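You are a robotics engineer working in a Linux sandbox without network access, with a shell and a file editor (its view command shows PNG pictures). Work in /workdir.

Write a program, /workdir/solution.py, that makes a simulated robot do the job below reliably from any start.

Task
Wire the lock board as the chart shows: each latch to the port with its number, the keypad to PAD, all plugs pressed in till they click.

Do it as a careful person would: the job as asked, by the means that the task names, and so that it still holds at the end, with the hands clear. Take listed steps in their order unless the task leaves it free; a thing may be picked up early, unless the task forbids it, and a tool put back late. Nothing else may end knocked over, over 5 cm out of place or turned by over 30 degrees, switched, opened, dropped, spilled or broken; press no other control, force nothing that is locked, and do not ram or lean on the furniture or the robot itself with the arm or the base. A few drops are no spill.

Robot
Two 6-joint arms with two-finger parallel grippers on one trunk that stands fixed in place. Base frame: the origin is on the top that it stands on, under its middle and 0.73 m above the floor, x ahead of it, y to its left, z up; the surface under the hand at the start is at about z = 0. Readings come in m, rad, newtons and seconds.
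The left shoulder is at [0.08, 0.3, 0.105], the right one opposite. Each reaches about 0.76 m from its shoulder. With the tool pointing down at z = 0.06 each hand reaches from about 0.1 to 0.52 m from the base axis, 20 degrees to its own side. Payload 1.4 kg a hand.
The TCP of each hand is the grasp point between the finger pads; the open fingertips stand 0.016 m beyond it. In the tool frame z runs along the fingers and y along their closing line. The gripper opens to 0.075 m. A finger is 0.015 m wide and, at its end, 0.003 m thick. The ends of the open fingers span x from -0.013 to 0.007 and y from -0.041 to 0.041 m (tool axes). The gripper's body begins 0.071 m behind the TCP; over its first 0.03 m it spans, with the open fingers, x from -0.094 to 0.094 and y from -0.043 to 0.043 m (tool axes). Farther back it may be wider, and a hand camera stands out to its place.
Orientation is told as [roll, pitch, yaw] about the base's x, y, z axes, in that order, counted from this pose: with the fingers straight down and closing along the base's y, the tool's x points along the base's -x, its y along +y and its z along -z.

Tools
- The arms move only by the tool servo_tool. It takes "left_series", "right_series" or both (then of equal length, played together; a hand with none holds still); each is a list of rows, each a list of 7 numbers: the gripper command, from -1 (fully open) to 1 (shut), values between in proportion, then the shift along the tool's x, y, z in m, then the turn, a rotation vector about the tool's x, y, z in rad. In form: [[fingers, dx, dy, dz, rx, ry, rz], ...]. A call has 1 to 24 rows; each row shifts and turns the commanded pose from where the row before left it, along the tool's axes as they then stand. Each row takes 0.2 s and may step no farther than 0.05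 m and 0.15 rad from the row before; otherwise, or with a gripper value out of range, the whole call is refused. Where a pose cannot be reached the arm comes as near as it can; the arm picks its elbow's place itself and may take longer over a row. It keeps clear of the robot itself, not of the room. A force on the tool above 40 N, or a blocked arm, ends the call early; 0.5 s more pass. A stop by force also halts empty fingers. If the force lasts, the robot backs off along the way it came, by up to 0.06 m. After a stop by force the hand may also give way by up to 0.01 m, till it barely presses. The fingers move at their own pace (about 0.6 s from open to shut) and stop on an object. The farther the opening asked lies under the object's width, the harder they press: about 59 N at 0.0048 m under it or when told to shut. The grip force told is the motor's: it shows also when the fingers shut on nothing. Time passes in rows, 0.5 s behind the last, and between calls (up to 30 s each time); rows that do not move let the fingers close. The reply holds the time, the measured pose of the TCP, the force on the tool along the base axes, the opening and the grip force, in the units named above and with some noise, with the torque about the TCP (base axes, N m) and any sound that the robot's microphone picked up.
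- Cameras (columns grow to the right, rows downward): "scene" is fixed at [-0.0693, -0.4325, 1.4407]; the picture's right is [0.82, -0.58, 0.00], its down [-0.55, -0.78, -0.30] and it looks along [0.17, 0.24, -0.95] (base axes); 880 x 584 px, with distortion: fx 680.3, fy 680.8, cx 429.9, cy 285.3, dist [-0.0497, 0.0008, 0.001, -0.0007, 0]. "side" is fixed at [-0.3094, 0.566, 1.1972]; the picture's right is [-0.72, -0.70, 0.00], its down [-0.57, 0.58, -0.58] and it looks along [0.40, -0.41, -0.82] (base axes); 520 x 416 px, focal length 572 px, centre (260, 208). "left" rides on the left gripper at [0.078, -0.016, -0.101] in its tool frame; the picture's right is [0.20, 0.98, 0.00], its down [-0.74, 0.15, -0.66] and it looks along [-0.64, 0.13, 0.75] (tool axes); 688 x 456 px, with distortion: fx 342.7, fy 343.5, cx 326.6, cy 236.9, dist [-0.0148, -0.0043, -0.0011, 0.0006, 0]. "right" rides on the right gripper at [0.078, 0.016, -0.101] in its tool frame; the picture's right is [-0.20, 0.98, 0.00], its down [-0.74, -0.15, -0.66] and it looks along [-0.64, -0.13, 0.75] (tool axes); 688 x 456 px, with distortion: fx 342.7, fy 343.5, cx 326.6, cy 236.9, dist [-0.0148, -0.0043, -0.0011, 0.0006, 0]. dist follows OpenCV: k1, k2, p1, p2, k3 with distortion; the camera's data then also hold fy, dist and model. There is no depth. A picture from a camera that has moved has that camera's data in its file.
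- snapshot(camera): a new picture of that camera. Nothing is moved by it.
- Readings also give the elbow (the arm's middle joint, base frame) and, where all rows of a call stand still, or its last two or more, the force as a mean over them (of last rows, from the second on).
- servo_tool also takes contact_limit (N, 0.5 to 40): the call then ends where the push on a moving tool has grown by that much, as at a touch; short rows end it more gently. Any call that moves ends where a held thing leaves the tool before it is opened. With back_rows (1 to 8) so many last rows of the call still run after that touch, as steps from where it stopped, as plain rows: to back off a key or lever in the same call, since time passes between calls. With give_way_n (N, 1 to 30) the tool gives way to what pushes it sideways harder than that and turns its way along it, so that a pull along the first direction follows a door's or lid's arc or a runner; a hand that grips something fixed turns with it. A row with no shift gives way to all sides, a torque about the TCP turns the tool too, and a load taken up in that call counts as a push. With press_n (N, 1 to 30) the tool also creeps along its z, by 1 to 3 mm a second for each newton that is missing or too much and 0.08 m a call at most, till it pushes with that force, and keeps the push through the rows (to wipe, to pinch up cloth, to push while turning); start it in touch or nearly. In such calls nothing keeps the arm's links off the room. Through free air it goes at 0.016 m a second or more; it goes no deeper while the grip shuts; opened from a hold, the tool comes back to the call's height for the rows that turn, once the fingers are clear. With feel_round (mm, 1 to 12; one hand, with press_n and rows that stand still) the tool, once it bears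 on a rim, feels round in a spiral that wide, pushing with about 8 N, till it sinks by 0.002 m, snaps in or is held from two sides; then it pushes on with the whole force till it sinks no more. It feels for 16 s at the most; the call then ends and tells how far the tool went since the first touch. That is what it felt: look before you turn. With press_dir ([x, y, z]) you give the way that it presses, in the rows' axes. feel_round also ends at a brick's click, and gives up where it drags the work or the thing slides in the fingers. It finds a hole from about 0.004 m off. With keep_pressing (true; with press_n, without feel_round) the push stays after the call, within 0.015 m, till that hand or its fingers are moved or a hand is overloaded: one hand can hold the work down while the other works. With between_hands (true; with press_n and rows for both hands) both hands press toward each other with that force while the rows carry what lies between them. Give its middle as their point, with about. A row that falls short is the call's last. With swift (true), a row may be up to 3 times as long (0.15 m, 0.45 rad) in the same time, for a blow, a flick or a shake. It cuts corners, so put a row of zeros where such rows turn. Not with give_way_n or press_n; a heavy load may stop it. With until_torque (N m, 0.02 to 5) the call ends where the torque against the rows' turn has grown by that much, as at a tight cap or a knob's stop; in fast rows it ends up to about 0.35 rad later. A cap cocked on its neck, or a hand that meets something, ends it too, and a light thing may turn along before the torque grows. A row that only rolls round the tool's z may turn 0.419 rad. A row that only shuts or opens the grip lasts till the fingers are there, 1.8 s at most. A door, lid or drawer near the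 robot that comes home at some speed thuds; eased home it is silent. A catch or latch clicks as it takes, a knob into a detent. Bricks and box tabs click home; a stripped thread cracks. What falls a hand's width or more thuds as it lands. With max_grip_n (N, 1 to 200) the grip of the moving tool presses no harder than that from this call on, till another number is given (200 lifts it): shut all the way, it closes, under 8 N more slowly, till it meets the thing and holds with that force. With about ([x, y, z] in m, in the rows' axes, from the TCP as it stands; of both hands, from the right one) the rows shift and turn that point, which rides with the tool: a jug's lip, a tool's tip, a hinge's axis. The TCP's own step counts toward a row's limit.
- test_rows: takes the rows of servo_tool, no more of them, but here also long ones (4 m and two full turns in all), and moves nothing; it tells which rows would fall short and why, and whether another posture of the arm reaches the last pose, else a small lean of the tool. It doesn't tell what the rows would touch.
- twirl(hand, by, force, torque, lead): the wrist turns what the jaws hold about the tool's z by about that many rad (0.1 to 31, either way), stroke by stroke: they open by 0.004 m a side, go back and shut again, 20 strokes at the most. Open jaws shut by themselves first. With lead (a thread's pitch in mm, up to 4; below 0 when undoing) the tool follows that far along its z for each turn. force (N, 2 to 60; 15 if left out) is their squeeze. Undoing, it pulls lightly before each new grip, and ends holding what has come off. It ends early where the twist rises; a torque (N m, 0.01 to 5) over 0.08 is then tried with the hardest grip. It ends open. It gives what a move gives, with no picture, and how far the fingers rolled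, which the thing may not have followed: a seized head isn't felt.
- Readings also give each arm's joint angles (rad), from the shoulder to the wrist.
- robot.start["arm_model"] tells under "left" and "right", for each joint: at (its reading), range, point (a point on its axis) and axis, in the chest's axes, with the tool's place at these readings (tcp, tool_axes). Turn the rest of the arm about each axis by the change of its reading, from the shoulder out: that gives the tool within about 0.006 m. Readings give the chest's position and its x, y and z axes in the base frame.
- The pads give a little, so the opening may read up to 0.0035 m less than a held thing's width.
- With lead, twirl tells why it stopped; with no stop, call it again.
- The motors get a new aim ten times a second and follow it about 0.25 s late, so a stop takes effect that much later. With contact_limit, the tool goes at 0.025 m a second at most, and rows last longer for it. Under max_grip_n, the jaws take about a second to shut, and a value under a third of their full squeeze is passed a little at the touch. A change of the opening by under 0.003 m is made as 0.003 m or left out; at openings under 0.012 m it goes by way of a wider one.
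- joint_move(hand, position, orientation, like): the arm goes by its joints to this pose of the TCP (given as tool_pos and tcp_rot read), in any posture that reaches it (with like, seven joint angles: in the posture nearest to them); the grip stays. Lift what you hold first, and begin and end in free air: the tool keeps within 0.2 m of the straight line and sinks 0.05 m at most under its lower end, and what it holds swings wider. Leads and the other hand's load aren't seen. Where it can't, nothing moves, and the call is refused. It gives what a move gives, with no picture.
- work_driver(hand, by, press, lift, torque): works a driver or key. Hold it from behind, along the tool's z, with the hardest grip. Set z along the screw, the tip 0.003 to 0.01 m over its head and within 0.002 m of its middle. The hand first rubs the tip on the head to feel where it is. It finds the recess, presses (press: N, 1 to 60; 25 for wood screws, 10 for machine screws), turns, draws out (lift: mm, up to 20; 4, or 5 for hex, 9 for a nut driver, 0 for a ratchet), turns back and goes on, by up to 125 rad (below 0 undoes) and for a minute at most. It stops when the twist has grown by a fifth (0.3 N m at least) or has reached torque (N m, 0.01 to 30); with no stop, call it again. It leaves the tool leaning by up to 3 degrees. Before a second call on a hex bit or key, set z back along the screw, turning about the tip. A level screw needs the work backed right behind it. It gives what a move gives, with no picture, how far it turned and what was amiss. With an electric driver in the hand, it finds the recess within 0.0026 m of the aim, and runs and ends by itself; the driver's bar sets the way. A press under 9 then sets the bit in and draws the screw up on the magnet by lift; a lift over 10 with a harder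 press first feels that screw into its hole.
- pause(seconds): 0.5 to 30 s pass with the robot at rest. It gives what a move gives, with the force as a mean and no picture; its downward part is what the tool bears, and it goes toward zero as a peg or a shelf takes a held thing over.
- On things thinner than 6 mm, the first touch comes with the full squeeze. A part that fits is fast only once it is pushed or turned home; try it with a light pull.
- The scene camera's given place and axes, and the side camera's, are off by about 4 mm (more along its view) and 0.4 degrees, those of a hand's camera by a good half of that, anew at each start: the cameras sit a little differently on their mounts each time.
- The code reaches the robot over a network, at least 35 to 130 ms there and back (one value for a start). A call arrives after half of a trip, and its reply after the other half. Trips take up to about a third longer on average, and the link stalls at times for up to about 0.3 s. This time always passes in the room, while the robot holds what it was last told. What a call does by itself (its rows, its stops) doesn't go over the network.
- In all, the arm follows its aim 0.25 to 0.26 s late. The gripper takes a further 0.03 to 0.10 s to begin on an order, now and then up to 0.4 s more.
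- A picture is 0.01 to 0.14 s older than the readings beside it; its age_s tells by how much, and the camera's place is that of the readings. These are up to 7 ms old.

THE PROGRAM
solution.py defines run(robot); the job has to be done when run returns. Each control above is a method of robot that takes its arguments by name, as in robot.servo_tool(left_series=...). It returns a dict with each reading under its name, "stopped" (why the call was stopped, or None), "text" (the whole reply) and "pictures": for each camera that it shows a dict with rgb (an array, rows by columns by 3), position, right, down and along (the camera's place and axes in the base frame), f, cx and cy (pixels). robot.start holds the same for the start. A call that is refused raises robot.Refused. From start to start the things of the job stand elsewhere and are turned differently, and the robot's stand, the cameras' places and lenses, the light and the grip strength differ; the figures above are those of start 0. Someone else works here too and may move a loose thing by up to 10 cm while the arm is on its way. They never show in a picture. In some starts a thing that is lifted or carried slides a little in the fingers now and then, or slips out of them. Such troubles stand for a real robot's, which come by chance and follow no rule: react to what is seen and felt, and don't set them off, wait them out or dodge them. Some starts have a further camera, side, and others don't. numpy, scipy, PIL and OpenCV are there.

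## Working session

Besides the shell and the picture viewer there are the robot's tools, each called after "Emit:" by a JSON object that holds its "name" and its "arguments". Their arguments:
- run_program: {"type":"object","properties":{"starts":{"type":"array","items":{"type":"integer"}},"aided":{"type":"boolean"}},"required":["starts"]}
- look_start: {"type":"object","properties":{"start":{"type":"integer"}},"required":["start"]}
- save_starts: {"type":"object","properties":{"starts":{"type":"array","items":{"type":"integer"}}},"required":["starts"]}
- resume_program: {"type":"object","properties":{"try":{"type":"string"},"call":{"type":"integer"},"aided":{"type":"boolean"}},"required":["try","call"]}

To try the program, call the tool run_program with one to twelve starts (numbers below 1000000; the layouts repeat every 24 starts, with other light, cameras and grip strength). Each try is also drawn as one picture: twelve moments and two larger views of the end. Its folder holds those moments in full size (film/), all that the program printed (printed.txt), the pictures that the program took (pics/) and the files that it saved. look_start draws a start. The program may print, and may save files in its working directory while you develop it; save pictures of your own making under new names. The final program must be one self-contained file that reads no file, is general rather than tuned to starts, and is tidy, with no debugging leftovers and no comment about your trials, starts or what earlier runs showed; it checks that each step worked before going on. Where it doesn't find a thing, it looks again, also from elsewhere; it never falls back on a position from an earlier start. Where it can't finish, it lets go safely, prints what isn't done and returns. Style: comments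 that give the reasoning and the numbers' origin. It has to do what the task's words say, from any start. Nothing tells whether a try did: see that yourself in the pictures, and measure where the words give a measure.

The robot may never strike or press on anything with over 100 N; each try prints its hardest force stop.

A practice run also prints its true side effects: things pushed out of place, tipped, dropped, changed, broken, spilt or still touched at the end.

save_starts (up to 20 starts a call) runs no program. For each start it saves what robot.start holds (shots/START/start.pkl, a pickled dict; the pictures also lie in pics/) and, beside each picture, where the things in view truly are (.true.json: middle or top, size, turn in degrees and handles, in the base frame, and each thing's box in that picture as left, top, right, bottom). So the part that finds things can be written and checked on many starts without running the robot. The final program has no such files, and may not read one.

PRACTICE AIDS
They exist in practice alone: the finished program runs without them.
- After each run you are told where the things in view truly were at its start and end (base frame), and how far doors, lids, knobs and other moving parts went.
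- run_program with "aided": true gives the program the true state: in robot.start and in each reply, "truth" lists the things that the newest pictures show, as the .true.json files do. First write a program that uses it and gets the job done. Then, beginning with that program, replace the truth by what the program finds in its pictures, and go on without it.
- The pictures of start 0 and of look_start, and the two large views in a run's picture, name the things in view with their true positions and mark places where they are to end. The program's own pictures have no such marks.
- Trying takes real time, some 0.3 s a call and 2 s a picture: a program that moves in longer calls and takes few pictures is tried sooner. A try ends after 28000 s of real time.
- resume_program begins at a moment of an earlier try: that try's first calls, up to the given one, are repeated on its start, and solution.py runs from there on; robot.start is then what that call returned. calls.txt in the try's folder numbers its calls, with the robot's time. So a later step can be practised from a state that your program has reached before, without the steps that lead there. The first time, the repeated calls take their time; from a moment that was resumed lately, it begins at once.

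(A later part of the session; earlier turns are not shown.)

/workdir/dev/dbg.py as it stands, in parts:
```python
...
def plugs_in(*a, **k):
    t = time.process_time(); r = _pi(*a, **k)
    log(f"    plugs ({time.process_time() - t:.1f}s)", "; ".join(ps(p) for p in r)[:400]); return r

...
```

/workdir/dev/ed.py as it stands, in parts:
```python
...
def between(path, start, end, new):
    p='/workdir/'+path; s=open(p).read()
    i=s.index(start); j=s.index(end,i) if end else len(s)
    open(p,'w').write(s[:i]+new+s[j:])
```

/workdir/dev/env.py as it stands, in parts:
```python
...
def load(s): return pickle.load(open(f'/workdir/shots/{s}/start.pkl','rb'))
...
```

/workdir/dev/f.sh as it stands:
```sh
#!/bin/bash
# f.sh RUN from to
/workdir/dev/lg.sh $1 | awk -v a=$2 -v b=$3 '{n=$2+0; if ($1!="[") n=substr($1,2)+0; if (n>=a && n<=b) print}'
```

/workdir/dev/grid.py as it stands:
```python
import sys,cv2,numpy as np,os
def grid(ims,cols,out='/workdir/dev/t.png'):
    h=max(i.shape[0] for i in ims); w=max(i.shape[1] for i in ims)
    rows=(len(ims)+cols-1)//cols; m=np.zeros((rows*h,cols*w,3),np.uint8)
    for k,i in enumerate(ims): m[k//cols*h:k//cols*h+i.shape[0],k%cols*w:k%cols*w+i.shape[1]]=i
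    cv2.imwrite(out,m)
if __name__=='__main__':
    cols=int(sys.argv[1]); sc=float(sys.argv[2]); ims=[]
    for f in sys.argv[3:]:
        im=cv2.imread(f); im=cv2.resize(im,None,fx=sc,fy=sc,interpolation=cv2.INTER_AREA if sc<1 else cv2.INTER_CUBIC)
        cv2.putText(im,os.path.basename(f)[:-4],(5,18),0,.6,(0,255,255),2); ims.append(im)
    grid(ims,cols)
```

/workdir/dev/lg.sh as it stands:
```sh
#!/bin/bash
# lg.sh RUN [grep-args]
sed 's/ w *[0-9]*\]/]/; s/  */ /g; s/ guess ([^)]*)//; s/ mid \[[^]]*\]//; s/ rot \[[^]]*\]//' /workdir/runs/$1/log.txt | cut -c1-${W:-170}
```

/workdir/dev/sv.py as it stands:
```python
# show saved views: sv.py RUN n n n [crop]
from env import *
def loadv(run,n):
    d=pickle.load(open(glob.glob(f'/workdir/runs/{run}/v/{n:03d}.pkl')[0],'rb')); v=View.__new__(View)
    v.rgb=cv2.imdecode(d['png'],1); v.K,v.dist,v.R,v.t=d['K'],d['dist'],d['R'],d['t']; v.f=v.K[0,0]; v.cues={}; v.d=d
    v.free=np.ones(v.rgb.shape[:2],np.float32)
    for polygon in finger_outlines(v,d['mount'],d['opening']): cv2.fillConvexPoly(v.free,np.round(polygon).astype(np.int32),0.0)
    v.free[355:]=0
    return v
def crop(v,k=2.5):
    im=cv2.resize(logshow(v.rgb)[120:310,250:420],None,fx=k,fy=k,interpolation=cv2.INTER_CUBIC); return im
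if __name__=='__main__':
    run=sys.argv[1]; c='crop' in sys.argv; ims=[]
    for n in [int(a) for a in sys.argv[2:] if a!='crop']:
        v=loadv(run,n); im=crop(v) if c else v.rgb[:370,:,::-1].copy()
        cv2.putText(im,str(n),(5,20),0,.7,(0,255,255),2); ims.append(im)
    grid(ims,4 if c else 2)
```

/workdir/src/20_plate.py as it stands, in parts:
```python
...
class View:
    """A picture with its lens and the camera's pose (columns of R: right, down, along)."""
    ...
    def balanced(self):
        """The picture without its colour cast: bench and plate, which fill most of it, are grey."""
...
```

```bash
cd /workdir/dev; cat > wb.py <<'E'
from env import *
import collections
def old(some):
    level = some.mean(1)
    grey = some[(level > 60) & (np.ptp(some, axis=1) < 0.25 * level)]
    return np.median(grey / grey.mean(1, keepdims=True), 0) if len(grey)>50 else np.ones(3)
def new(some):
    level = some.mean(1, keepdims=True)
    tints = (some / (level+1e-6))[(level[:,0] > 45)&(some.max(1)<250)]
    cast=np.ones(3)
    for within in (0.6,0.25,0.15):
        near = tints[np.ptp(tints / cast, axis=1) < within]
        if len(near) > 50: cast = np.median(near, 0)
    return cast
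for run in sorted(glob.glob('/workdir/runs/04[134]_*')):
    S=collections.defaultdict(list)
    for f in sorted(glob.glob(run+'/v/*.pkl'))[::3]:
        d=pickle.load(open(f,'rb')); im=cv2.GaussianBlur(cv2.imdecode(d['png'],1).astype(np.float32),(0,0),.6); some=im[::6,::6].reshape(-1,3)
        S[d['hand']].append(np.r_[old(some),new(some),np.median(some)])
    o=''
    for h,a in S.items():
        a=np.array(a); m=np.median(a[:,3:6],0)
        o+=f" | {h[0]} {np.round(m,2)} lvl {np.median(a[:,6]):.0f} min {a[:,6].min():.0f} old {np.abs(a[:,:3]-m).max():.3f} new {np.abs(a[:,3:6]-m).max():.3f}"
    print(run[14:],o)
E
time python3 wb.py
```

```text
041_start27  | r [1.   1.03 0.97] lvl 103 min 88 old 0.030 new 0.024 | l [1.01 1.03 0.96] lvl 104 min 63 old 0.041 new 0.042
041_start28  | l [1.   1.03 0.99] lvl 116 min 76 old 0.022 new 0.020 | r [0.95 1.03 1.02] lvl 138 min 126 old 0.023 new 0.022
041_start33  | r [0.94 1.04 1.02] lvl 93 min 83 old 0.035 new 0.034 | l [1.01 1.02 0.98] lvl 93 min 57 old 0.017 new 0.017
041_start37  | r [1.13 1.01 0.86] lvl 138 min 112 old 0.024 new 0.015 | l [1.05 1.03 0.92] lvl 127 min 76 old 0.028 new 0.027
041_start39  | r [0.99 1.03 0.98] lvl 116 min 110 old 0.017 new 0.018 | l [1.08 1.   0.92] lvl 121 min 70 old 0.020 new 0.026
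041_start41  | l [1.05 1.02 0.94] lvl 105 min 59 old 0.033 new 0.034 | r [1.02 1.03 0.96] lvl 109 min 90 old 0.031 new 0.031
041_start43  | r [0.95 1.04 1.01] lvl 116 min 85 old 0.024 new 0.022 | l [1.02 1.03 0.95] lvl 123 min 79 old 0.025 new 0.025
041_start44  | r [1.03 1.02 0.96] lvl 106 min 78 old 0.018 new 0.019 | l [1.05 1.03 0.93] lvl 116 min 76 old 0.010 new 0.009
041_start45  | l [1.   1.02 0.98] lvl 84 min 51 old 0.046 new 0.046 | r [0.98 1.02 1.  ] lvl 107 min 84 old 0.031 new 0.033
041_start46  | r [1.01 1.03 0.96] lvl 97 min 91 old 0.013 new 0.011 | l [0.92 1.04 1.04] lvl 94 min 52 old 0.035 new 0.033
041_start47  | r [1.02 1.02 0.97] lvl 123 min 110 old 0.039 new 0.038 | l [0.98 1.02 1.  ] lvl 104 min 67 old 0.034 new 0.034
041_start48  | l [1.01 1.03 0.96] lvl 123 min 94 old 0.029 new 0.029 | r [1.   1.02 0.98] lvl 108 min 86 old 0.029 new 0.029
043_start70  | r [1.05 1.05 0.91] lvl 98 min 81 old 0.022 new 0.022 | l [1.06 1.03 0.91] lvl 104 min 70 old 0.030 new 0.033
043_start72  | l [1.03 1.03 0.94] lvl 107 min 52 old 0.026 new 0.027 | r [1.02 1.02 0.96] lvl 120 min 74 old 0.017 new 0.017
043_start73  | r [1.   1.03 0.97] lvl 134 min 117 old 0.014 new 0.013 | l [1.04 1.04 0.93] lvl 116 min 76 old 0.021 new 0.025
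043_start74  | r [0.95 1.04 1.01] lvl 113 min 77 old 0.031 new 0.031 | l [1.01 1.03 0.96] lvl 106 min 68 old 0.023 new 0.023
043_start77  | l [0.99 1.03 0.98] lvl 107 min 61 old 0.031 new 0.030 | r [1.05 1.03 0.92] lvl 108 min 97 old 0.044 new 0.043
043_start78  | r [1.   1.02 0.99] lvl 117 min 102 old 0.033 new 0.033 | l [1.01 1.01 0.98] lvl 117 min 85 old 0.034 new 0.033
043_start79  | r [1.05 1.03 0.92] lvl 106 min 89 old 0.024 new 0.025 | l [1.01 1.04 0.95] lvl 98 min 67 old 0.017 new 0.017
043_start80  | r [1.01 1.02 0.97] lvl 133 min 111 old 0.020 new 0.020 | l [1.04 1.   0.96] lvl 119 min 75 old 0.029 new 0.030
043_start83  | r [0.96 1.04 1.01] lvl 91 min 70 old 0.028 new 0.027 | l [0.95 1.04 1.02] lvl 106 min 66 old 0.035 new 0.035
043_start88  | r [1.01 1.04 0.96] lvl 116 min 96 old 0.024 new 0.024 | l [1.02 1.02 0.95] lvl 131 min 89 old 0.025 new 0.025
043_start90  | r [0.95 1.03 1.02] lvl 131 min 104 old 0.034 new 0.034 | l [0.99 1.03 0.99] lvl 131 min 59 old 0.033 new 0.033
043_start92  | r [1.01 1.04 0.96] lvl 119 min 73 old 0.034 new 0.034 | l [1.02 1.04 0.95] lvl 131 min 107 old 0.029 new 0.030
044_start100  | r [1.07 1.01 0.92] lvl 122 min 106 old 0.016 new 0.016 | l [1.05 1.02 0.94] lvl 110 min 65 old 0.028 new 0.030
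044_start105  | r [1.02 1.04 0.95] lvl 104 min 91 old 0.022 new 0.023 | l [1.19 0.99 0.82] lvl 99 min 62 old 0.282 new 0.031
044_start106  | r [1.   1.02 0.98] lvl 127 min 101 old 0.027 new 0.026 | l [1.   1.03 0.97] lvl 138 min 88 old 0.023 new 0.023
044_start108  | r [0.97 1.03 1.01] lvl 122 min 106 old 0.027 new 0.027 | l [1.01 1.02 0.97] lvl 117 min 60 old 0.036 new 0.036
044_start109  | r [1.01 1.04 0.95] lvl 119 min 107 old 0.029 new 0.029 | l [1.   1.04 0.97] lvl 123 min 77 old 0.031 new 0.031
044_start110  | r [1.   1.04 0.96] lvl 122 min 102 old 0.019 new 0.019 | l [1.05 1.03 0.92] lvl 105 min 58 old 0.024 new 0.025
044_start111  | r [1.04 1.03 0.93] lvl 118 min 118 old 0.010 new 0.009 | l [1.09 1.02 0.89] lvl 93 min 52 old 0.030 new 0.030
044_start113  | r [1.01 1.03 0.97] lvl 110 min 93 old 0.027 new 0.027 | l [0.99 1.03 0.99] lvl 111 min 66 old 0.030 new 0.030
044_start115  | r [0.99 1.03 0.99] lvl 105 min 87 old 0.030 new 0.029 | l [1.   1.02 0.98] lvl 109 min 67 old 0.020 new 0.022
044_start117  | r [0.99 1.01 1.01] lvl 123 min 109 old 0.020 new 0.019 | l [1.06 1.01 0.93] lvl 126 min 54 old 0.023 new 0.028
044_start119  | r [1.01 1.03 0.97] lvl 135 min 123 old 0.022 new 0.021 | l [1.07 1.03 0.9 ] lvl 111 min 78 old 0.022 new 0.022
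044_start99  | l [1.06 1.03 0.92] lvl 92 min 55 old 0.020 new 0.028 | r [1.03 1.04 0.93] lvl 108 min 82 old 0.018 new 0.018
real	0m44.441s
user	0m36.962s
sys	0m1.069s
```

```bash
cd /workdir/dev; cat > e.py <<'E'
from ed import *
between('src/20_plate.py','''            some = image[::6, ::6].reshape(-1, 3)
''','''        return self.cues["grey"]''','''            some = image[::6, ::6].reshape(-1, 3)
            lit = some[(some.mean(1) > 45) & (some.max(1) < 250)]
            tints, cast = lit / lit.mean(1, keepdims=True), np.ones(3, np.float32)
            # A cast may set red and blue 0.4 apart; the board's green and the plugs lie beyond 0.6.
            for within in (0.6, 0.25, 0.15):
                grey = tints[np.ptp(tints / cast, axis=1) < within]
                cast = np.median(grey, 0) if len(grey) > 50 else cast
            self.cues["grey"] = image / cast
''')
E
python3 e.py; cat ed.py; sed -n 44,62p ../src/20_plate.py; cat > t1.py <<'E'
from sv import *
for n in (42,43,46,47):
    v=loadv('044_start105',n)
    print(n,[ (round(p.quality,2)) for p in plugs_in(v,'red',lambda p:True,lambda p:0,0.012)])
E
python3 t1.py
```

```text
def sub(path, old, new, count=1):
    p='/workdir/'+path; s=open(p).read()
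    assert s.count(old)>=1, (path, old[:60])
    assert count!=1 or s.count(old)==1, ('many', path, old[:60])
    open(p,'w').write(s.replace(old,new))
def between(path, start, end, new):
    p='/workdir/'+path; s=open(p).read()
    i=s.index(start); j=s.index(end,i) if end else len(s)
    open(p,'w').write(s[:i]+new+s[j:])
        return map_coordinates(self.free, [pixels[:, 1], pixels[:, 0]], order=0) > 0.5

    def shows(self, points):
        return self.free_at(self.project(np.reshape(points, (-1, 3))))

    def balanced(self):
        """The picture without its colour cast: bench and plate, which fill most of it, are grey."""
        if "grey" not in self.cues:
            image = cv2.GaussianBlur(self.rgb.astype(np.float32), (0, 0), 0.6)
            some = image[::6, ::6].reshape(-1, 3)
            lit = some[(some.mean(1) > 45) & (some.max(1) < 250)]
            tints, cast = lit / lit.mean(1, keepdims=True), np.ones(3, np.float32)
            # A cast may set red and blue 0.4 apart; the board's green and the plugs lie beyond 0.6.
            for within in (0.6, 0.25, 0.15):
                grey = tints[np.ptp(tints / cast, axis=1) < within]
                cast = np.median(grey, 0) if len(grey) > 50 else cast
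            self.cues["grey"] = image / cast
        return self.cues["grey"]

42 [np.float64(0.87), np.float64(0.5)]
43 [np.float64(0.83)]
46 [np.float64(0.84), np.float64(0.52)]
47 [np.float64(0.86)]
```

Emit:
{"name": "save_starts", "arguments": {"starts": [2000,2001,2002,2003,2004,2005,2006,2007,2008,2009,2010,2011,2012,2013,2014,2015,2016,2017,2018,2019]}}

```text
shots/2000: start.pkl, pics/000_scene.true.json, pics/000_right.true.json, pics/000_left.true.json, pics/000_side.true.json
shots/2001: start.pkl, pics/000_scene.true.json, pics/000_right.true.json, pics/000_left.true.json, pics/000_side.true.json
shots/2002: start.pkl, pics/000_scene.true.json, pics/000_right.true.json, pics/000_left.true.json, pics/000_side.true.json
shots/2003: start.pkl, pics/000_scene.true.json, pics/000_right.true.json, pics/000_left.true.json, pics/000_side.true.json
shots/2004: start.pkl, pics/000_scene.true.json, pics/000_right.true.json, pics/000_left.true.json, pics/000_side.true.json
shots/2005: start.pkl, pics/000_scene.true.json, pics/000_right.true.json, pics/000_left.true.json, pics/000_side.true.json
shots/2006: start.pkl, pics/000_scene.true.json, pics/000_right.true.json, pics/000_left.true.json, pics/000_side.true.json
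shots/2007: start.pkl, pics/000_scene.true.json, pics/000_right.true.json, pics/000_left.true.json, pics/000_side.true.json
shots/2008: start.pkl, pics/000_scene.true.json, pics/000_right.true.json, pics/000_left.true.json, pics/000_side.true.json
shots/2009: start.pkl, pics/000_scene.true.json, pics/000_right.true.json, pics/000_left.true.json, pics/000_side.true.json
shots/2010: start.pkl, pics/000_scene.true.json, pics/000_right.true.json, pics/000_left.true.json, pics/000_side.true.json
shots/2011: start.pkl, pics/000_scene.true.json, pics/000_right.true.json, pics/000_left.true.json, pics/000_side.true.json
shots/2012: start.pkl, pics/000_scene.true.json, pics/000_right.true.json, pics/000_left.true.json, pics/000_side.true.json
shots/2013: start.pkl, pics/000_scene.true.json, pics/000_right.true.json, pics/000_left.true.json, pics/000_side.true.json
shots/2014: start.pkl, pics/000_scene.true.json, pics/000_right.true.json, pics/000_left.true.json, pics/000_side.true.json
shots/2015: start.pkl, pics/000_scene.true.json, pics/000_right.true.json, pics/000_left.true.json, pics/000_side.true.json
shots/2016: start.pkl, pics/000_scene.true.json, pics/000_right.true.json, pics/000_left.true.json, pics/000_side.true.json
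shots/2017: start.pkl, pics/000_scene.true.json, pics/000_right.true.json, pics/000_left.true.json, pics/000_side.true.json
shots/2018: start.pkl, pics/000_scene.true.json, pics/000_right.true.json, pics/000_left.true.json, pics/000_side.true.json
shots/2019: start.pkl, pics/000_scene.true.json, pics/000_right.true.json, pics/000_left.true.json, pics/000_side.true.json
```

Emit:
{"name": "save_starts", "arguments": {"starts": [2020,2021,2022,2023,2024,2025,2026,2027,2028,2029,2030,2031,2032,2033,2034,2035,2036,2037,2038,2039]}}

```text
shots/2020: start.pkl, pics/000_scene.true.json, pics/000_right.true.json, pics/000_left.true.json, pics/000_side.true.json
shots/2021: start.pkl, pics/000_scene.true.json, pics/000_right.true.json, pics/000_left.true.json, pics/000_side.true.json
shots/2022: start.pkl, pics/000_scene.true.json, pics/000_right.true.json, pics/000_left.true.json, pics/000_side.true.json
shots/2023: start.pkl, pics/000_scene.true.json, pics/000_right.true.json, pics/000_left.true.json, pics/000_side.true.json
shots/2024: start.pkl, pics/000_scene.true.json, pics/000_right.true.json, pics/000_left.true.json, pics/000_side.true.json
shots/2025: start.pkl, pics/000_scene.true.json, pics/000_right.true.json, pics/000_left.true.json, pics/000_side.true.json
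shots/2026: start.pkl, pics/000_scene.true.json, pics/000_right.true.json, pics/000_left.true.json, pics/000_side.true.json
shots/2027: start.pkl, pics/000_scene.true.json, pics/000_right.true.json, pics/000_left.true.json, pics/000_side.true.json
shots/2028: start.pkl, pics/000_scene.true.json, pics/000_right.true.json, pics/000_left.true.json, pics/000_side.true.json
shots/2029: start.pkl, pics/000_scene.true.json, pics/000_right.true.json, pics/000_left.true.json, pics/000_side.true.json
shots/2030: start.pkl, pics/000_scene.true.json, pics/000_right.true.json, pics/000_left.true.json, pics/000_side.true.json
shots/2031: start.pkl, pics/000_scene.true.json, pics/000_right.true.json, pics/000_left.true.json, pics/000_side.true.json
shots/2032: start.pkl, pics/000_scene.true.json, pics/000_right.true.json, pics/000_left.true.json, pics/000_side.true.json
shots/2033: start.pkl, pics/000_scene.true.json, pics/000_right.true.json, pics/000_left.true.json, pics/000_side.true.json
shots/2034: start.pkl, pics/000_scene.true.json, pics/000_right.true.json, pics/000_left.true.json, pics/000_side.true.json
shots/2035: start.pkl, pics/000_scene.true.json, pics/000_right.true.json, pics/000_left.true.json, pics/000_side.true.json
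shots/2036: start.pkl, pics/000_scene.true.json, pics/000_right.true.json, pics/000_left.true.json, pics/000_side.true.json
shots/2037: start.pkl, pics/000_scene.true.json, pics/000_right.true.json, pics/000_left.true.json, pics/000_side.true.json
shots/2038: start.pkl, pics/000_scene.true.json, pics/000_right.true.json, pics/000_left.true.json, pics/000_side.true.json
shots/2039: start.pkl, pics/000_scene.true.json, pics/000_right.true.json, pics/000_left.true.json, pics/000_side.true.json
```

Emit:
{"name": "save_starts", "arguments": {"starts": [2040,2041,2042,2043,2044,2045,2046,2047,2048,2049,2050,2051,2052,2053,2054,2055,2056,2057,2058,2059]}}

```text
shots/2040: start.pkl, pics/000_scene.true.json, pics/000_right.true.json, pics/000_left.true.json, pics/000_side.true.json
shots/2041: start.pkl, pics/000_scene.true.json, pics/000_right.true.json, pics/000_left.true.json, pics/000_side.true.json
shots/2042: start.pkl, pics/000_scene.true.json, pics/000_right.true.json, pics/000_left.true.json, pics/000_side.true.json
shots/2043: start.pkl, pics/000_scene.true.json, pics/000_right.true.json, pics/000_left.true.json, pics/000_side.true.json
shots/2044: start.pkl, pics/000_scene.true.json, pics/000_right.true.json, pics/000_left.true.json, pics/000_side.true.json
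shots/2045: start.pkl, pics/000_scene.true.json, pics/000_right.true.json, pics/000_left.true.json, pics/000_side.true.json
shots/2046: start.pkl, pics/000_scene.true.json, pics/000_right.true.json, pics/000_left.true.json, pics/000_side.true.json
shots/2047: start.pkl, pics/000_scene.true.json, pics/000_right.true.json, pics/000_left.true.json, pics/000_side.true.json
shots/2048: start.pkl, pics/000_scene.true.json, pics/000_right.true.json, pics/000_left.true.json, pics/000_side.true.json
shots/2049: start.pkl, pics/000_scene.true.json, pics/000_right.true.json, pics/000_left.true.json, pics/000_side.true.json
shots/2050: start.pkl, pics/000_scene.true.json, pics/000_right.true.json, pics/000_left.true.json, pics/000_side.true.json
shots/2051: start.pkl, pics/000_scene.true.json, pics/000_right.true.json, pics/000_left.true.json, pics/000_side.true.json
shots/2052: start.pkl, pics/000_scene.true.json, pics/000_right.true.json, pics/000_left.true.json, pics/000_side.true.json
shots/2053: start.pkl, pics/000_scene.true.json, pics/000_right.true.json, pics/000_left.true.json, pics/000_side.true.json
shots/2054: start.pkl, pics/000_scene.true.json, pics/000_right.true.json, pics/000_left.true.json, pics/000_side.true.json
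shots/2055: start.pkl, pics/000_scene.true.json, pics/000_right.true.json, pics/000_left.true.json, pics/000_side.true.json
shots/2056: start.pkl, pics/000_scene.true.json, pics/000_right.true.json, pics/000_left.true.json, pics/000_side.true.json
shots/2057: start.pkl, pics/000_scene.true.json, pics/000_right.true.json, pics/000_left.true.json, pics/000_side.true.json
shots/2058: start.pkl, pics/000_scene.true.json, pics/000_right.true.json, pics/000_left.true.json, pics/000_side.true.json
shots/2059: start.pkl, pics/000_scene.true.json, pics/000_right.true.json, pics/000_left.true.json, pics/000_side.true.json
```

Emit:
{"name": "save_starts", "arguments": {"starts": [2060,2061,2062,2063,2064,2065,2066,2067,2068,2069,2070,2071,2072,2073,2074,2075,2076,2077,2078,2079]}}

```text
shots/2060: start.pkl, pics/000_scene.true.json, pics/000_right.true.json, pics/000_left.true.json, pics/000_side.true.json
shots/2061: start.pkl, pics/000_scene.true.json, pics/000_right.true.json, pics/000_left.true.json, pics/000_side.true.json
shots/2062: start.pkl, pics/000_scene.true.json, pics/000_right.true.json, pics/000_left.true.json, pics/000_side.true.json
shots/2063: start.pkl, pics/000_scene.true.json, pics/000_right.true.json, pics/000_left.true.json, pics/000_side.true.json
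shots/2064: start.pkl, pics/000_scene.true.json, pics/000_right.true.json, pics/000_left.true.json, pics/000_side.true.json
shots/2065: start.pkl, pics/000_scene.true.json, pics/000_right.true.json, pics/000_left.true.json, pics/000_side.true.json
shots/2066: start.pkl, pics/000_scene.true.json, pics/000_right.true.json, pics/000_left.true.json, pics/000_side.true.json
shots/2067: start.pkl, pics/000_scene.true.json, pics/000_right.true.json, pics/000_left.true.json, pics/000_side.true.json
shots/2068: start.pkl, pics/000_scene.true.json, pics/000_right.true.json, pics/000_left.true.json, pics/000_side.true.json
shots/2069: start.pkl, pics/000_scene.true.json, pics/000_right.true.json, pics/000_left.true.json, pics/000_side.true.json
shots/2070: start.pkl, pics/000_scene.true.json, pics/000_right.true.json, pics/000_left.true.json, pics/000_side.true.json
shots/2071: start.pkl, pics/000_scene.true.json, pics/000_right.true.json, pics/000_left.true.json, pics/000_side.true.json
shots/2072: start.pkl, pics/000_scene.true.json, pics/000_right.true.json, pics/000_left.true.json, pics/000_side.true.json
shots/2073: start.pkl, pics/000_scene.true.json, pics/000_right.true.json, pics/000_left.true.json, pics/000_side.true.json
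shots/2074: start.pkl, pics/000_scene.true.json, pics/000_right.true.json, pics/000_left.true.json, pics/000_side.true.json
shots/2075: start.pkl, pics/000_scene.true.json, pics/000_right.true.json, pics/000_left.true.json, pics/000_side.true.json
shots/2076: start.pkl, pics/000_scene.true.json, pics/000_right.true.json, pics/000_left.true.json, pics/000_side.true.json
shots/2077: start.pkl, pics/000_scene.true.json, pics/000_right.true.json, pics/000_left.true.json, pics/000_side.true.json
shots/2078: start.pkl, pics/000_scene.true.json, pics/000_right.true.json, pics/000_left.true.json, pics/000_side.true.json
shots/2079: start.pkl, pics/000_scene.true.json, pics/000_right.true.json, pics/000_left.true.json, pics/000_side.true.json
```

Emit:
{"name": "save_starts", "arguments": {"starts": [2080,2081,2082,2083,2084,2085,2086,2087,2088,2089,2090,2091,2092,2093,2094,2095,2096,2097,2098,2099]}}

```text
shots/2080: start.pkl, pics/000_scene.true.json, pics/000_right.true.json, pics/000_left.true.json, pics/000_side.true.json
shots/2081: start.pkl, pics/000_scene.true.json, pics/000_right.true.json, pics/000_left.true.json, pics/000_side.true.json
shots/2082: start.pkl, pics/000_scene.true.json, pics/000_right.true.json, pics/000_left.true.json, pics/000_side.true.json
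shots/2083: start.pkl, pics/000_scene.true.json, pics/000_right.true.json, pics/000_left.true.json, pics/000_side.true.json
shots/2084: start.pkl, pics/000_scene.true.json, pics/000_right.true.json, pics/000_left.true.json, pics/000_side.true.json
shots/2085: start.pkl, pics/000_scene.true.json, pics/000_right.true.json, pics/000_left.true.json, pics/000_side.true.json
shots/2086: start.pkl, pics/000_scene.true.json, pics/000_right.true.json, pics/000_left.true.json, pics/000_side.true.json
shots/2087: start.pkl, pics/000_scene.true.json, pics/000_right.true.json, pics/000_left.true.json, pics/000_side.true.json
shots/2088: start.pkl, pics/000_scene.true.json, pics/000_right.true.json, pics/000_left.true.json, pics/000_side.true.json
shots/2089: start.pkl, pics/000_scene.true.json, pics/000_right.true.json, pics/000_left.true.json, pics/000_side.true.json
shots/2090: start.pkl, pics/000_scene.true.json, pics/000_right.true.json, pics/000_left.true.json, pics/000_side.true.json
shots/2091: start.pkl, pics/000_scene.true.json, pics/000_right.true.json, pics/000_left.true.json, pics/000_side.true.json
shots/2092: start.pkl, pics/000_scene.true.json, pics/000_right.true.json, pics/000_left.true.json, pics/000_side.true.json
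shots/2093: start.pkl, pics/000_scene.true.json, pics/000_right.true.json, pics/000_left.true.json, pics/000_side.true.json
shots/2094: start.pkl, pics/000_scene.true.json, pics/000_right.true.json, pics/000_left.true.json, pics/000_side.true.json
shots/2095: start.pkl, pics/000_scene.true.json, pics/000_right.true.json, pics/000_left.true.json, pics/000_side.true.json
shots/2096: start.pkl, pics/000_scene.true.json, pics/000_right.true.json, pics/000_left.true.json, pics/000_side.true.json
shots/2097: start.pkl, pics/000_scene.true.json, pics/000_right.true.json, pics/000_left.true.json, pics/000_side.true.json
shots/2098: start.pkl, pics/000_scene.true.json, pics/000_right.true.json, pics/000_left.true.json, pics/000_side.true.json
shots/2099: start.pkl, pics/000_scene.true.json, pics/000_right.true.json, pics/000_left.true.json, pics/000_side.true.json
```

```bash
cd /workdir/dev; cat > survey.py <<'E'
from env import *
rows=[]
for s in sorted(int(x) for x in os.listdir('/workdir/shots')) if (os:=__import__('os')) else []:
    st=load(s)
    for cam in ('scene','left','right'):
        v=View(st['pictures'][cam]); b=v.balanced(); im=cv2.GaussianBlur(v.rgb.astype(np.float32),(0,0),.6)
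        cast=np.median((im/np.maximum(b,1e-3)).reshape(-1,3)[::97],0)
        g=v.rgb.astype(np.float32).mean(2)
        hp=g-cv2.GaussianBlur(g,(0,0),1.5); noise=np.median(np.abs(hp))*1.48
        # sharpness: ratio of strongest gradients at fine and coarse scale
        g1=cv2.GaussianBlur(g,(0,0),.5); g2=cv2.GaussianBlur(g,(0,0),2)
        m1=np.hypot(cv2.Sobel(g1,-1,1,0),cv2.Sobel(g1,-1,0,1)); m2=np.hypot(cv2.Sobel(g2,-1,1,0),cv2.Sobel(g2,-1,0,1))
        k=m2>np.percentile(m2,99); sharp=np.percentile(m1[k]/m2[k],85)
        rows.append((s,cam,cast[0]-cast[2],cast[1],np.median(g),noise,noise/np.median(g)*100,sharp,(g>250).mean()*100))
pickle.dump(rows,open('survey.pkl','wb'))
for cam in ('scene','left','right'):
    R=[r for r in rows if r[1]==cam]
    for k,name in enumerate(('r-b','g','level','noise','rel','sharp','clip'),2):
        R.sort(key=lambda r:r[k])
        print(cam,name,'low',' '.join(f'{r[0]}:{r[k]:.2f}' for r in R[:4]),'| med %.2f |'%R[len(R)//2][k],' '.join(f'{r[0]}:{r[k]:.2f}' for r in R[-4:]))
E
python3 survey.py
```

```text
scene r-b low 104:-0.05 2040:-0.04 2064:-0.04 2054:-0.04 | med 0.09 | 2070:0.20 2096:0.21 114:0.23 2029:0.24
scene g low 2063:1.01 2048:1.01 119:1.01 2052:1.01 | med 1.03 | 2056:1.06 2064:1.06 22:1.06 2081:1.06
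scene level low 2018:93.67 2054:96.67 2001:96.67 2096:97.00 | med 120.67 | 5:157.33 2078:158.67 2015:161.67 2040:162.33
scene noise low 2032:0.78 3:0.82 2028:0.85 2092:0.86 | med 1.43 | 2074:2.65 2003:2.67 5:2.69 2077:2.70
scene rel low 2091:0.64 2056:0.69 2079:0.72 2032:0.72 | med 1.20 | 17:2.29 2065:2.32 2003:2.47 2014:2.53
scene sharp low 2070:2.21 2018:2.23 2060:2.25 2032:2.25 | med 2.47 | 2055:2.77 2091:2.82 101:2.83 5:2.86
scene clip low 2018:0.00 2032:0.00 2096:0.00 2039:0.00 | med 0.00 | 19:1.29 0:1.41 2072:2.15 2040:2.48
left r-b low 2003:-0.11 2029:-0.11 2064:-0.11 21:-0.10 | med 0.04 | 111:0.18 2008:0.20 2045:0.23 105:0.35
left g low 105:1.00 2017:1.00 2074:1.01 2092:1.01 | med 1.03 | 2080:1.05 2006:1.05 2053:1.05 6:1.05
left level low 2039:84.67 2041:90.33 3:92.67 2081:94.67 | med 121.33 | 2078:153.67 2:154.67 2042:167.33 2013:169.67
left noise low 16:0.75 2073:0.75 2031:0.80 2071:0.81 | med 1.49 | 2020:2.51 2017:2.54 2000:2.60 2052:2.74
left rel low 2085:0.56 2062:0.56 16:0.59 2088:0.60 | med 1.24 | 2086:2.13 2000:2.14 2065:2.16 2067:2.17
left sharp low 2050:1.86 2028:1.87 2017:1.89 2029:1.89 | med 2.28 | 100:2.66 108:2.67 2061:2.71 13:2.73
left clip low 2050:0.00 2028:0.00 2029:0.00 2092:0.00 | med 0.00 | 2017:0.41 23:1.46 2013:1.75 2044:2.63
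right r-b low 2040:-0.24 2003:-0.23 2029:-0.13 2022:-0.12 | med 0.05 | 2048:0.16 2053:0.16 100:0.16 2041:0.17
right g low 2097:1.01 17:1.01 117:1.01 2002:1.01 | med 1.03 | 2027:1.05 2007:1.05 2085:1.06 2096:1.06
right level low 2098:74.67 2032:79.33 2081:83.00 2036:84.00 | med 112.00 | 2015:155.67 2072:156.00 2:159.00 2062:161.00
right noise low 2045:0.64 12:0.66 3:0.67 100:0.69 | med 1.32 | 2008:2.29 2012:2.32 2001:2.35 2040:2.39
right rel low 2045:0.49 2035:0.52 2015:0.53 119:0.56 | med 1.14 | 2032:2.58 2012:2.58 2008:2.63 2098:2.83
right sharp low 2005:1.77 2089:1.78 2040:1.83 101:1.83 | med 2.25 | 2050:2.60 114:2.62 2051:2.64 10:2.65
right clip low 2005:0.00 2089:0.00 2040:0.00 101:0.00 | med 0.00 | 2006:3.17 6:3.70 2:4.89 2099:8.81
```

```bash
cd /workdir/dev; cat pops.py; python3 pops.py 044 | cut -c1-200; W=200 ./f.sh 044_start100 262 300
```

```text
import re,glob,sys
for f in sorted(sum([glob.glob(f'/workdir/runs/{a}*/log.txt') for a in sys.argv[1:]],[])):
    L=[re.sub(r'  +',' ',re.sub(r' w *\d+\]',']',l)) for l in open(f).read().splitlines()]
    for i,l in enumerate(L):
        if 'pop' in l and '!!' in l and not re.search(r'bear \[ *0\. +0\. +1[05]\.\]',L[i+1]):
            pre=[x for x in L[:i] if re.search('CONNECT|TURN|INSERT|LAYING|LAYOUT|RECOVER|snap|  END| END ',x)]
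            k=max(j for j,x in enumerate(pre) if 'CONNECT' in x)
            v=[x for x in L[:i] if re.search(r' v\d+ ',x)][-1]; w=next((x for x in L[i:] if re.search(r' v\d+ ',x)),'')
            print('##',f[14:26],l[:16],'|',' | '.join(re.sub(r'^\[[^]]*\] *|\([^)]*\)|way.*|hd.*|stopped.*','',x)[:50] for x in pre[k:]))
            print('     ',v[14:70],'->',w[14:70])
## 044_start100 [ 295 472.8] !!  | === CONNECT red port 4 latch 4 | END r[ -57.3 -274.4 8.9]  | TURN  -> 25 at [ -35.5 -202. 18. ]  | INSERT port 4  facing 120 | !! servo_tool heard snap 
      81 left [ 34.1 -14.1 46.2] f120 t-39 r-0 marks 11 d[-0.  -> 82 left [-159.6 -10.5 146.1] f120 t-14 r-1 marks 20 d[-0
## 044_start108 [ 682 1115.0] !! | === CONNECT red port 5 latch 5 | END r[-133.8 258.6 7. ]  | TURN  -> 25 at [-115.5 202. 18. ]  | INSERT port 5  facing 195
      v189 left [-17.4 -26.3 48.1] f-165 t-35 r1 marks 5 d[ 0. -> v190 left [ -4.8 -59.5 47.6] f-166 t-35 r-7 marks 7 d[ 0
## 044_start110 [1050 1658.6] !! | === CONNECT red port 5 latch 5 | END r[-171.9 257.1 8.4]  | TURN  -> 5 at [-80. 70. 18.]  | INSERT port 5  facing 272 | RECOVER <run_path>.Setback: the plug does not
      v303 left [ 0.1 -22. 52.6] f-88 t-3 r0 marks 5 d[ 0.3 -0 -> v304 left [-153.3 -29.4 151. ] f120 t-16 r1 marks 14 d[-
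## 044_start110 [1098 1754.4] !! | === CONNECT red port 3 latch 3 | END None | LAYOUT latch 3 port 3 | LAYING [-60. 330. 2.]
      v321 left [ -8.1 150.3 92.5] f-133 t-20 r-3 marks 4 d[-0 -> v322 left [ -5.3 143.3 80.1] f-103 t-14 r-2 marks 5 d[ 0
## 044_start110 [1366 2144.3] !! | === CONNECT red latch 1 port 1 | LAYING [ 20. 290. 2.] | TURN  -> 25 at [-115.5 202. 18. ] 
      v407 left [-116.2 203.3 65.4] f-89 t-24 r-1 marks 0 d[0. -> v408 left [ 56.7 135.6 89.5] f-148 t-38 r-0 marks 0 d[0.
## 044_start113 [ 78 131.6] !! s | === CONNECT blue keypad PAD | LAYING [-160. 50. 2.] | TURN  -> 25 at [-112. -132. 18.]  | INSERT keypad  facing 270 | !! servo_tool heard snap  | RECOVER <run_path>.
      6 right [-164.6 -108.4 40.5] f-90 t-36 r0 marks 21 d[ 0. -> 7 right [-108.1 -499.6 139.9] f180 t-0 r0 marks 0 d[0. 0
## 044_start113 [1099 1675.9] !! | === CONNECT red latch 5 port 5 | END r[-117.2 -39.8 12.8]  | TURN  -> 25 at [-80. 70. 18.]  | RECOVER <run_path>.Setback: something holds the le
      v276 left [-125.4 -38.9 69.1] f72 t-3 r34 marks 3 d[ 1.4 -> v277 left [-147.3 -37.7 146.6] f120 t-15 r-0 marks 21 d[
## 044_start113 [1287 1973.8] !! | === CONNECT red latch 5 port 5 | END r[-120.3 10.6 21.7]  | TURN  -> 25 at [-80. 70. 18.] 
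      v329 left [-116.2 9.9 76.3] f136 t-13 r11 marks 13 d[ 0. -> v330 left [-86.2 88.3 57.1] f-91 t-28 r1 marks 0 d[0. 0.
## 044_start115 [ 97 171.8] !! s | === CONNECT blue PAD keypad | END b[-162.2 119.9 9.3]  | TURN  -> 15 at [-80. 70. 18.] 
      9 left [-167.2 115.2 67.7] f62 t36 r-0 marks 11 d[-0. -0 -> 0 left [-86.7 90.4 59.1] f-90 t-9 r2 marks 6 d[-0.4 -1. 
## 044_start117 [ 691 1107.9] !! | === CONNECT red port 5 latch 5 | END r[-156.2 302.6 12.9]  | LAYOUT latch 5 port 5 | LAYING [-140. 270. 2.]
      v180 left [-94.3 151.3 88.8] f165 t-17 r2 marks 9 d[ 0.2 -> v181 left [-91.9 141.8 74. ] f-105 t-18 r0 marks 4 d[-0.
## 044_start117 [ 801 1313.5] !! | === CONNECT red port 5 latch 5 | END None | LAYOUT latch 5 port 5 | LAYING [-160. 290. 2.]
      v215 left [-105.9 146.4 56.2] f-165 t-15 r-0 marks 8 d[- -> v216 left [-174.4 -51.9 150.9] f150 t-15 r-0 marks 22 d[
[ 263 433.1] v73 left [ -57.3 -272.1 59.7] f-148 t6 r1 marks 13 d[ 0.6 0.5 -1.8] 
[ 263 433.1] held (x3.5 y0.0 z7.8 a81 n) q0.87 span 13.8 tip [ -79.5 -286.1 51.2] TRUE[ -66.3 -275.5 53.1] hd76 tl91
[ 263 433.1] cp source [ -57.3 -274.4 8.9]
[ 263 433.1] TURN (x3.5 y0.0 z7.8 a81 n) -> 25 at [ -35.5 -202. 18. ] way [0. 1. 0.] tilts [-29.5 -20. ]
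[ 265 438.4] v74 left [ -38.7 -226.9 53.4] f90 t-30 r-0 marks 3 d[-1.3 -0.8 1. ] 
[ 265 438.4] held (x3.5 y0.0 z7.9 a81 n) q0.81 span 13.9 tip [ -38.6 -210.7 30.9] TRUE[ -44.3 -229.4 44.1] hd-180 tl56
[ 268 441.5] settled off [-3.3 1.4 -4. ]
[ 269 442.9] bear [0. 4. 0.] aim [ -35.5 -195.9 15.2] got [ -36.5 -195.5 9.4] F [ 1.1 -4.3 -2.3]
[ 271 443.9] v75 left [ -38.4 -213.2 44.5] f90 t-28 r-2 marks 3 d[ 0.8 1.1 -0.3] 
[ 271 443.9] held (x1.4 y0.1 z9.8 a64 n) q0.80 span 14.1 tip [ -39.1 -203.6 17.5] TRUE[ -44.3 -217.4 34.1] hd-182 tl37
[ 272 445.4] settled off [ 0. 1.6 -0.2]
[ 273 447.0] bear [0. 3.9 0. ] aim [ -35.5 -194.4 14.8] got [ -35. -194.3 10.2] F [-2.3 -0.7 -1.1]
[ 275 447.9] v76 left [ -39.7 -205.9 49.1] f90 t-24 r-1 marks 3 d[-0.4 0.1 0. ] 
[ 275 447.9] held (x-0.4 y-0.0 z10.7 a50 n) q0.86 span 14.1 tip [ -40.4 -200.9 19.8] TRUE[ -45.3 -212.4 38.1] hd-181 tl27
[ 276 449.5] settled off [-1.8 0.1 0.3]
[ 277 451.0] bear [0. 3.9 0. ] aim [ -35.5 -197.6 12.9] got [ -37.5 -196.7 8.6] F [-4.8 -0.2 -2.5]
[ 279 452.0] v77 left [ -40.8 -201.7 50.6] f90 t-22 r-2 marks 4 d[ 0.4 0.9 -0.2] 
[ 279 452.0] held (x-2.6 y0.1 z12.6 a48 n) q0.84 span 14.1 tip [ -41.6 -199.3 20.1] TRUE[ -46.3 -210.4 39.1] hd-180 tl24
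[ 280 453.5] settled off [ 1.2 -0.8 0.3]
[ 281 454.9] bear [0. 3.6 0. ] aim [ -35.5 -191.8 12.3] got [ -35.6 -193.5 9.8] F [-5.3 0.8 -1.6]
[ 283 455.9] v78 left [ -40. -197.3 52.1] f90 t-20 r-1 marks 5 d[-0.3 -0.3 -0. ] 
[ 283 455.9] held (x-5.9 y-0.1 z14.7 a37 n) q0.85 span 13.8 tip [ -40.8 -201.2 19.3] TRUE[ -45.3 -209.4 39.1] hd-181 tl17
[ 284 457.6] INSERT port 4 (x-5.9 y-0.1 z14.7 a37 n) facing 120
[ 286 459.7] v79 left [ 27.7 -24.8 80.5] f119 t-38 r0 marks 10 d[-0.3 -2. 2.4] 
[ 286 459.7] held (x-5.5 y-0.2 z14.1 a38 n) q0.78 span 13.9 tip [ 34.1 -36.2 50.8] TRUE[ 29.9 -38.4 72.1] hd-151 tl2
[ 287 463.1] land [ 35.8 -33. 17.3] F [-4.2 0.1 6.9]
[ 288 463.1] v80 left [ 30.3 -20.3 48.3] f120 t-38 r1 marks 11 d[1.2 1.5 1.3] TIP [ 37.1 -31.6 18.7]
[ 288 463.1] held (x-6.0 y-0.1 z14.6 a38 n) q0.72 span 13.9 tip [ 37.4 -32. 18.6] TRUE[ 32.8 -33.4 40. ] hd-151 tl2
[ 288 463.1] GAUGED (x-6.0 y-0.1 z15.4 a38 n) tip [ 37.8 -32.5 18. ]
[ 289 466.3] land [ 41.1 -26.7 15.9] F [0.5 1.4 5.5]
[ 290 466.3] v81 left [ 34.1 -14.1 46.2] f120 t-39 r-0 marks 11 d[-0. 0.1 0.1] TIP [ 41.1 -26.6 16. ]
[ 291 468.3] !! servo_tool heard snap stopped None
[ 291 468.3] bear [ -0. -0. -18.] aim [ 42. -28. 9.] got [ 39.9 -26.1 6.6] F [-2.6 4.4 21.5]
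[ 295 472.8] !! servo_tool heard pop stopped None
[ 295 472.8] === CONNECT inspect
[ 297 474.7] v82 left [-159.6 -10.5 146.1] f120 t-14 r-1 marks 20 d[-0.6 -0.9 -0.7] 
[ 297 474.7] rise keypad: 0.20 w2.2 []
[ 297 474.7] rise PAD: 0.07 w10.0 []
[ 297 474.7] rise latch 2: -0.03 w8.2 [0.032]
[ 297 474.7] rise latch 4: -0.22 w9.0 [0.031]
[ 297 474.7] rise port 4: -0.04 w9.7 [0.032]
[ 299 477.7] v83 left [-214.1 -103.6 144.2] f180 t-15 r1 marks 27 d[-1. -0.3 -1.1] 
[ 299 477.7] rise keypad: 1.02 w5.9 []
[ 299 477.7] rise latch 2: 0.18 w2.5 [0.032]
[ 299 477.7] rise latch 4: -0.30 w9.6 [0.031]
[ 299 477.7] rise port 4: -0.46 w5.6 [0.032]
```

```bash
cd /workdir/dev; python3 sv.py 044_start100 79 81 82 83
```

```text
(no output)
```

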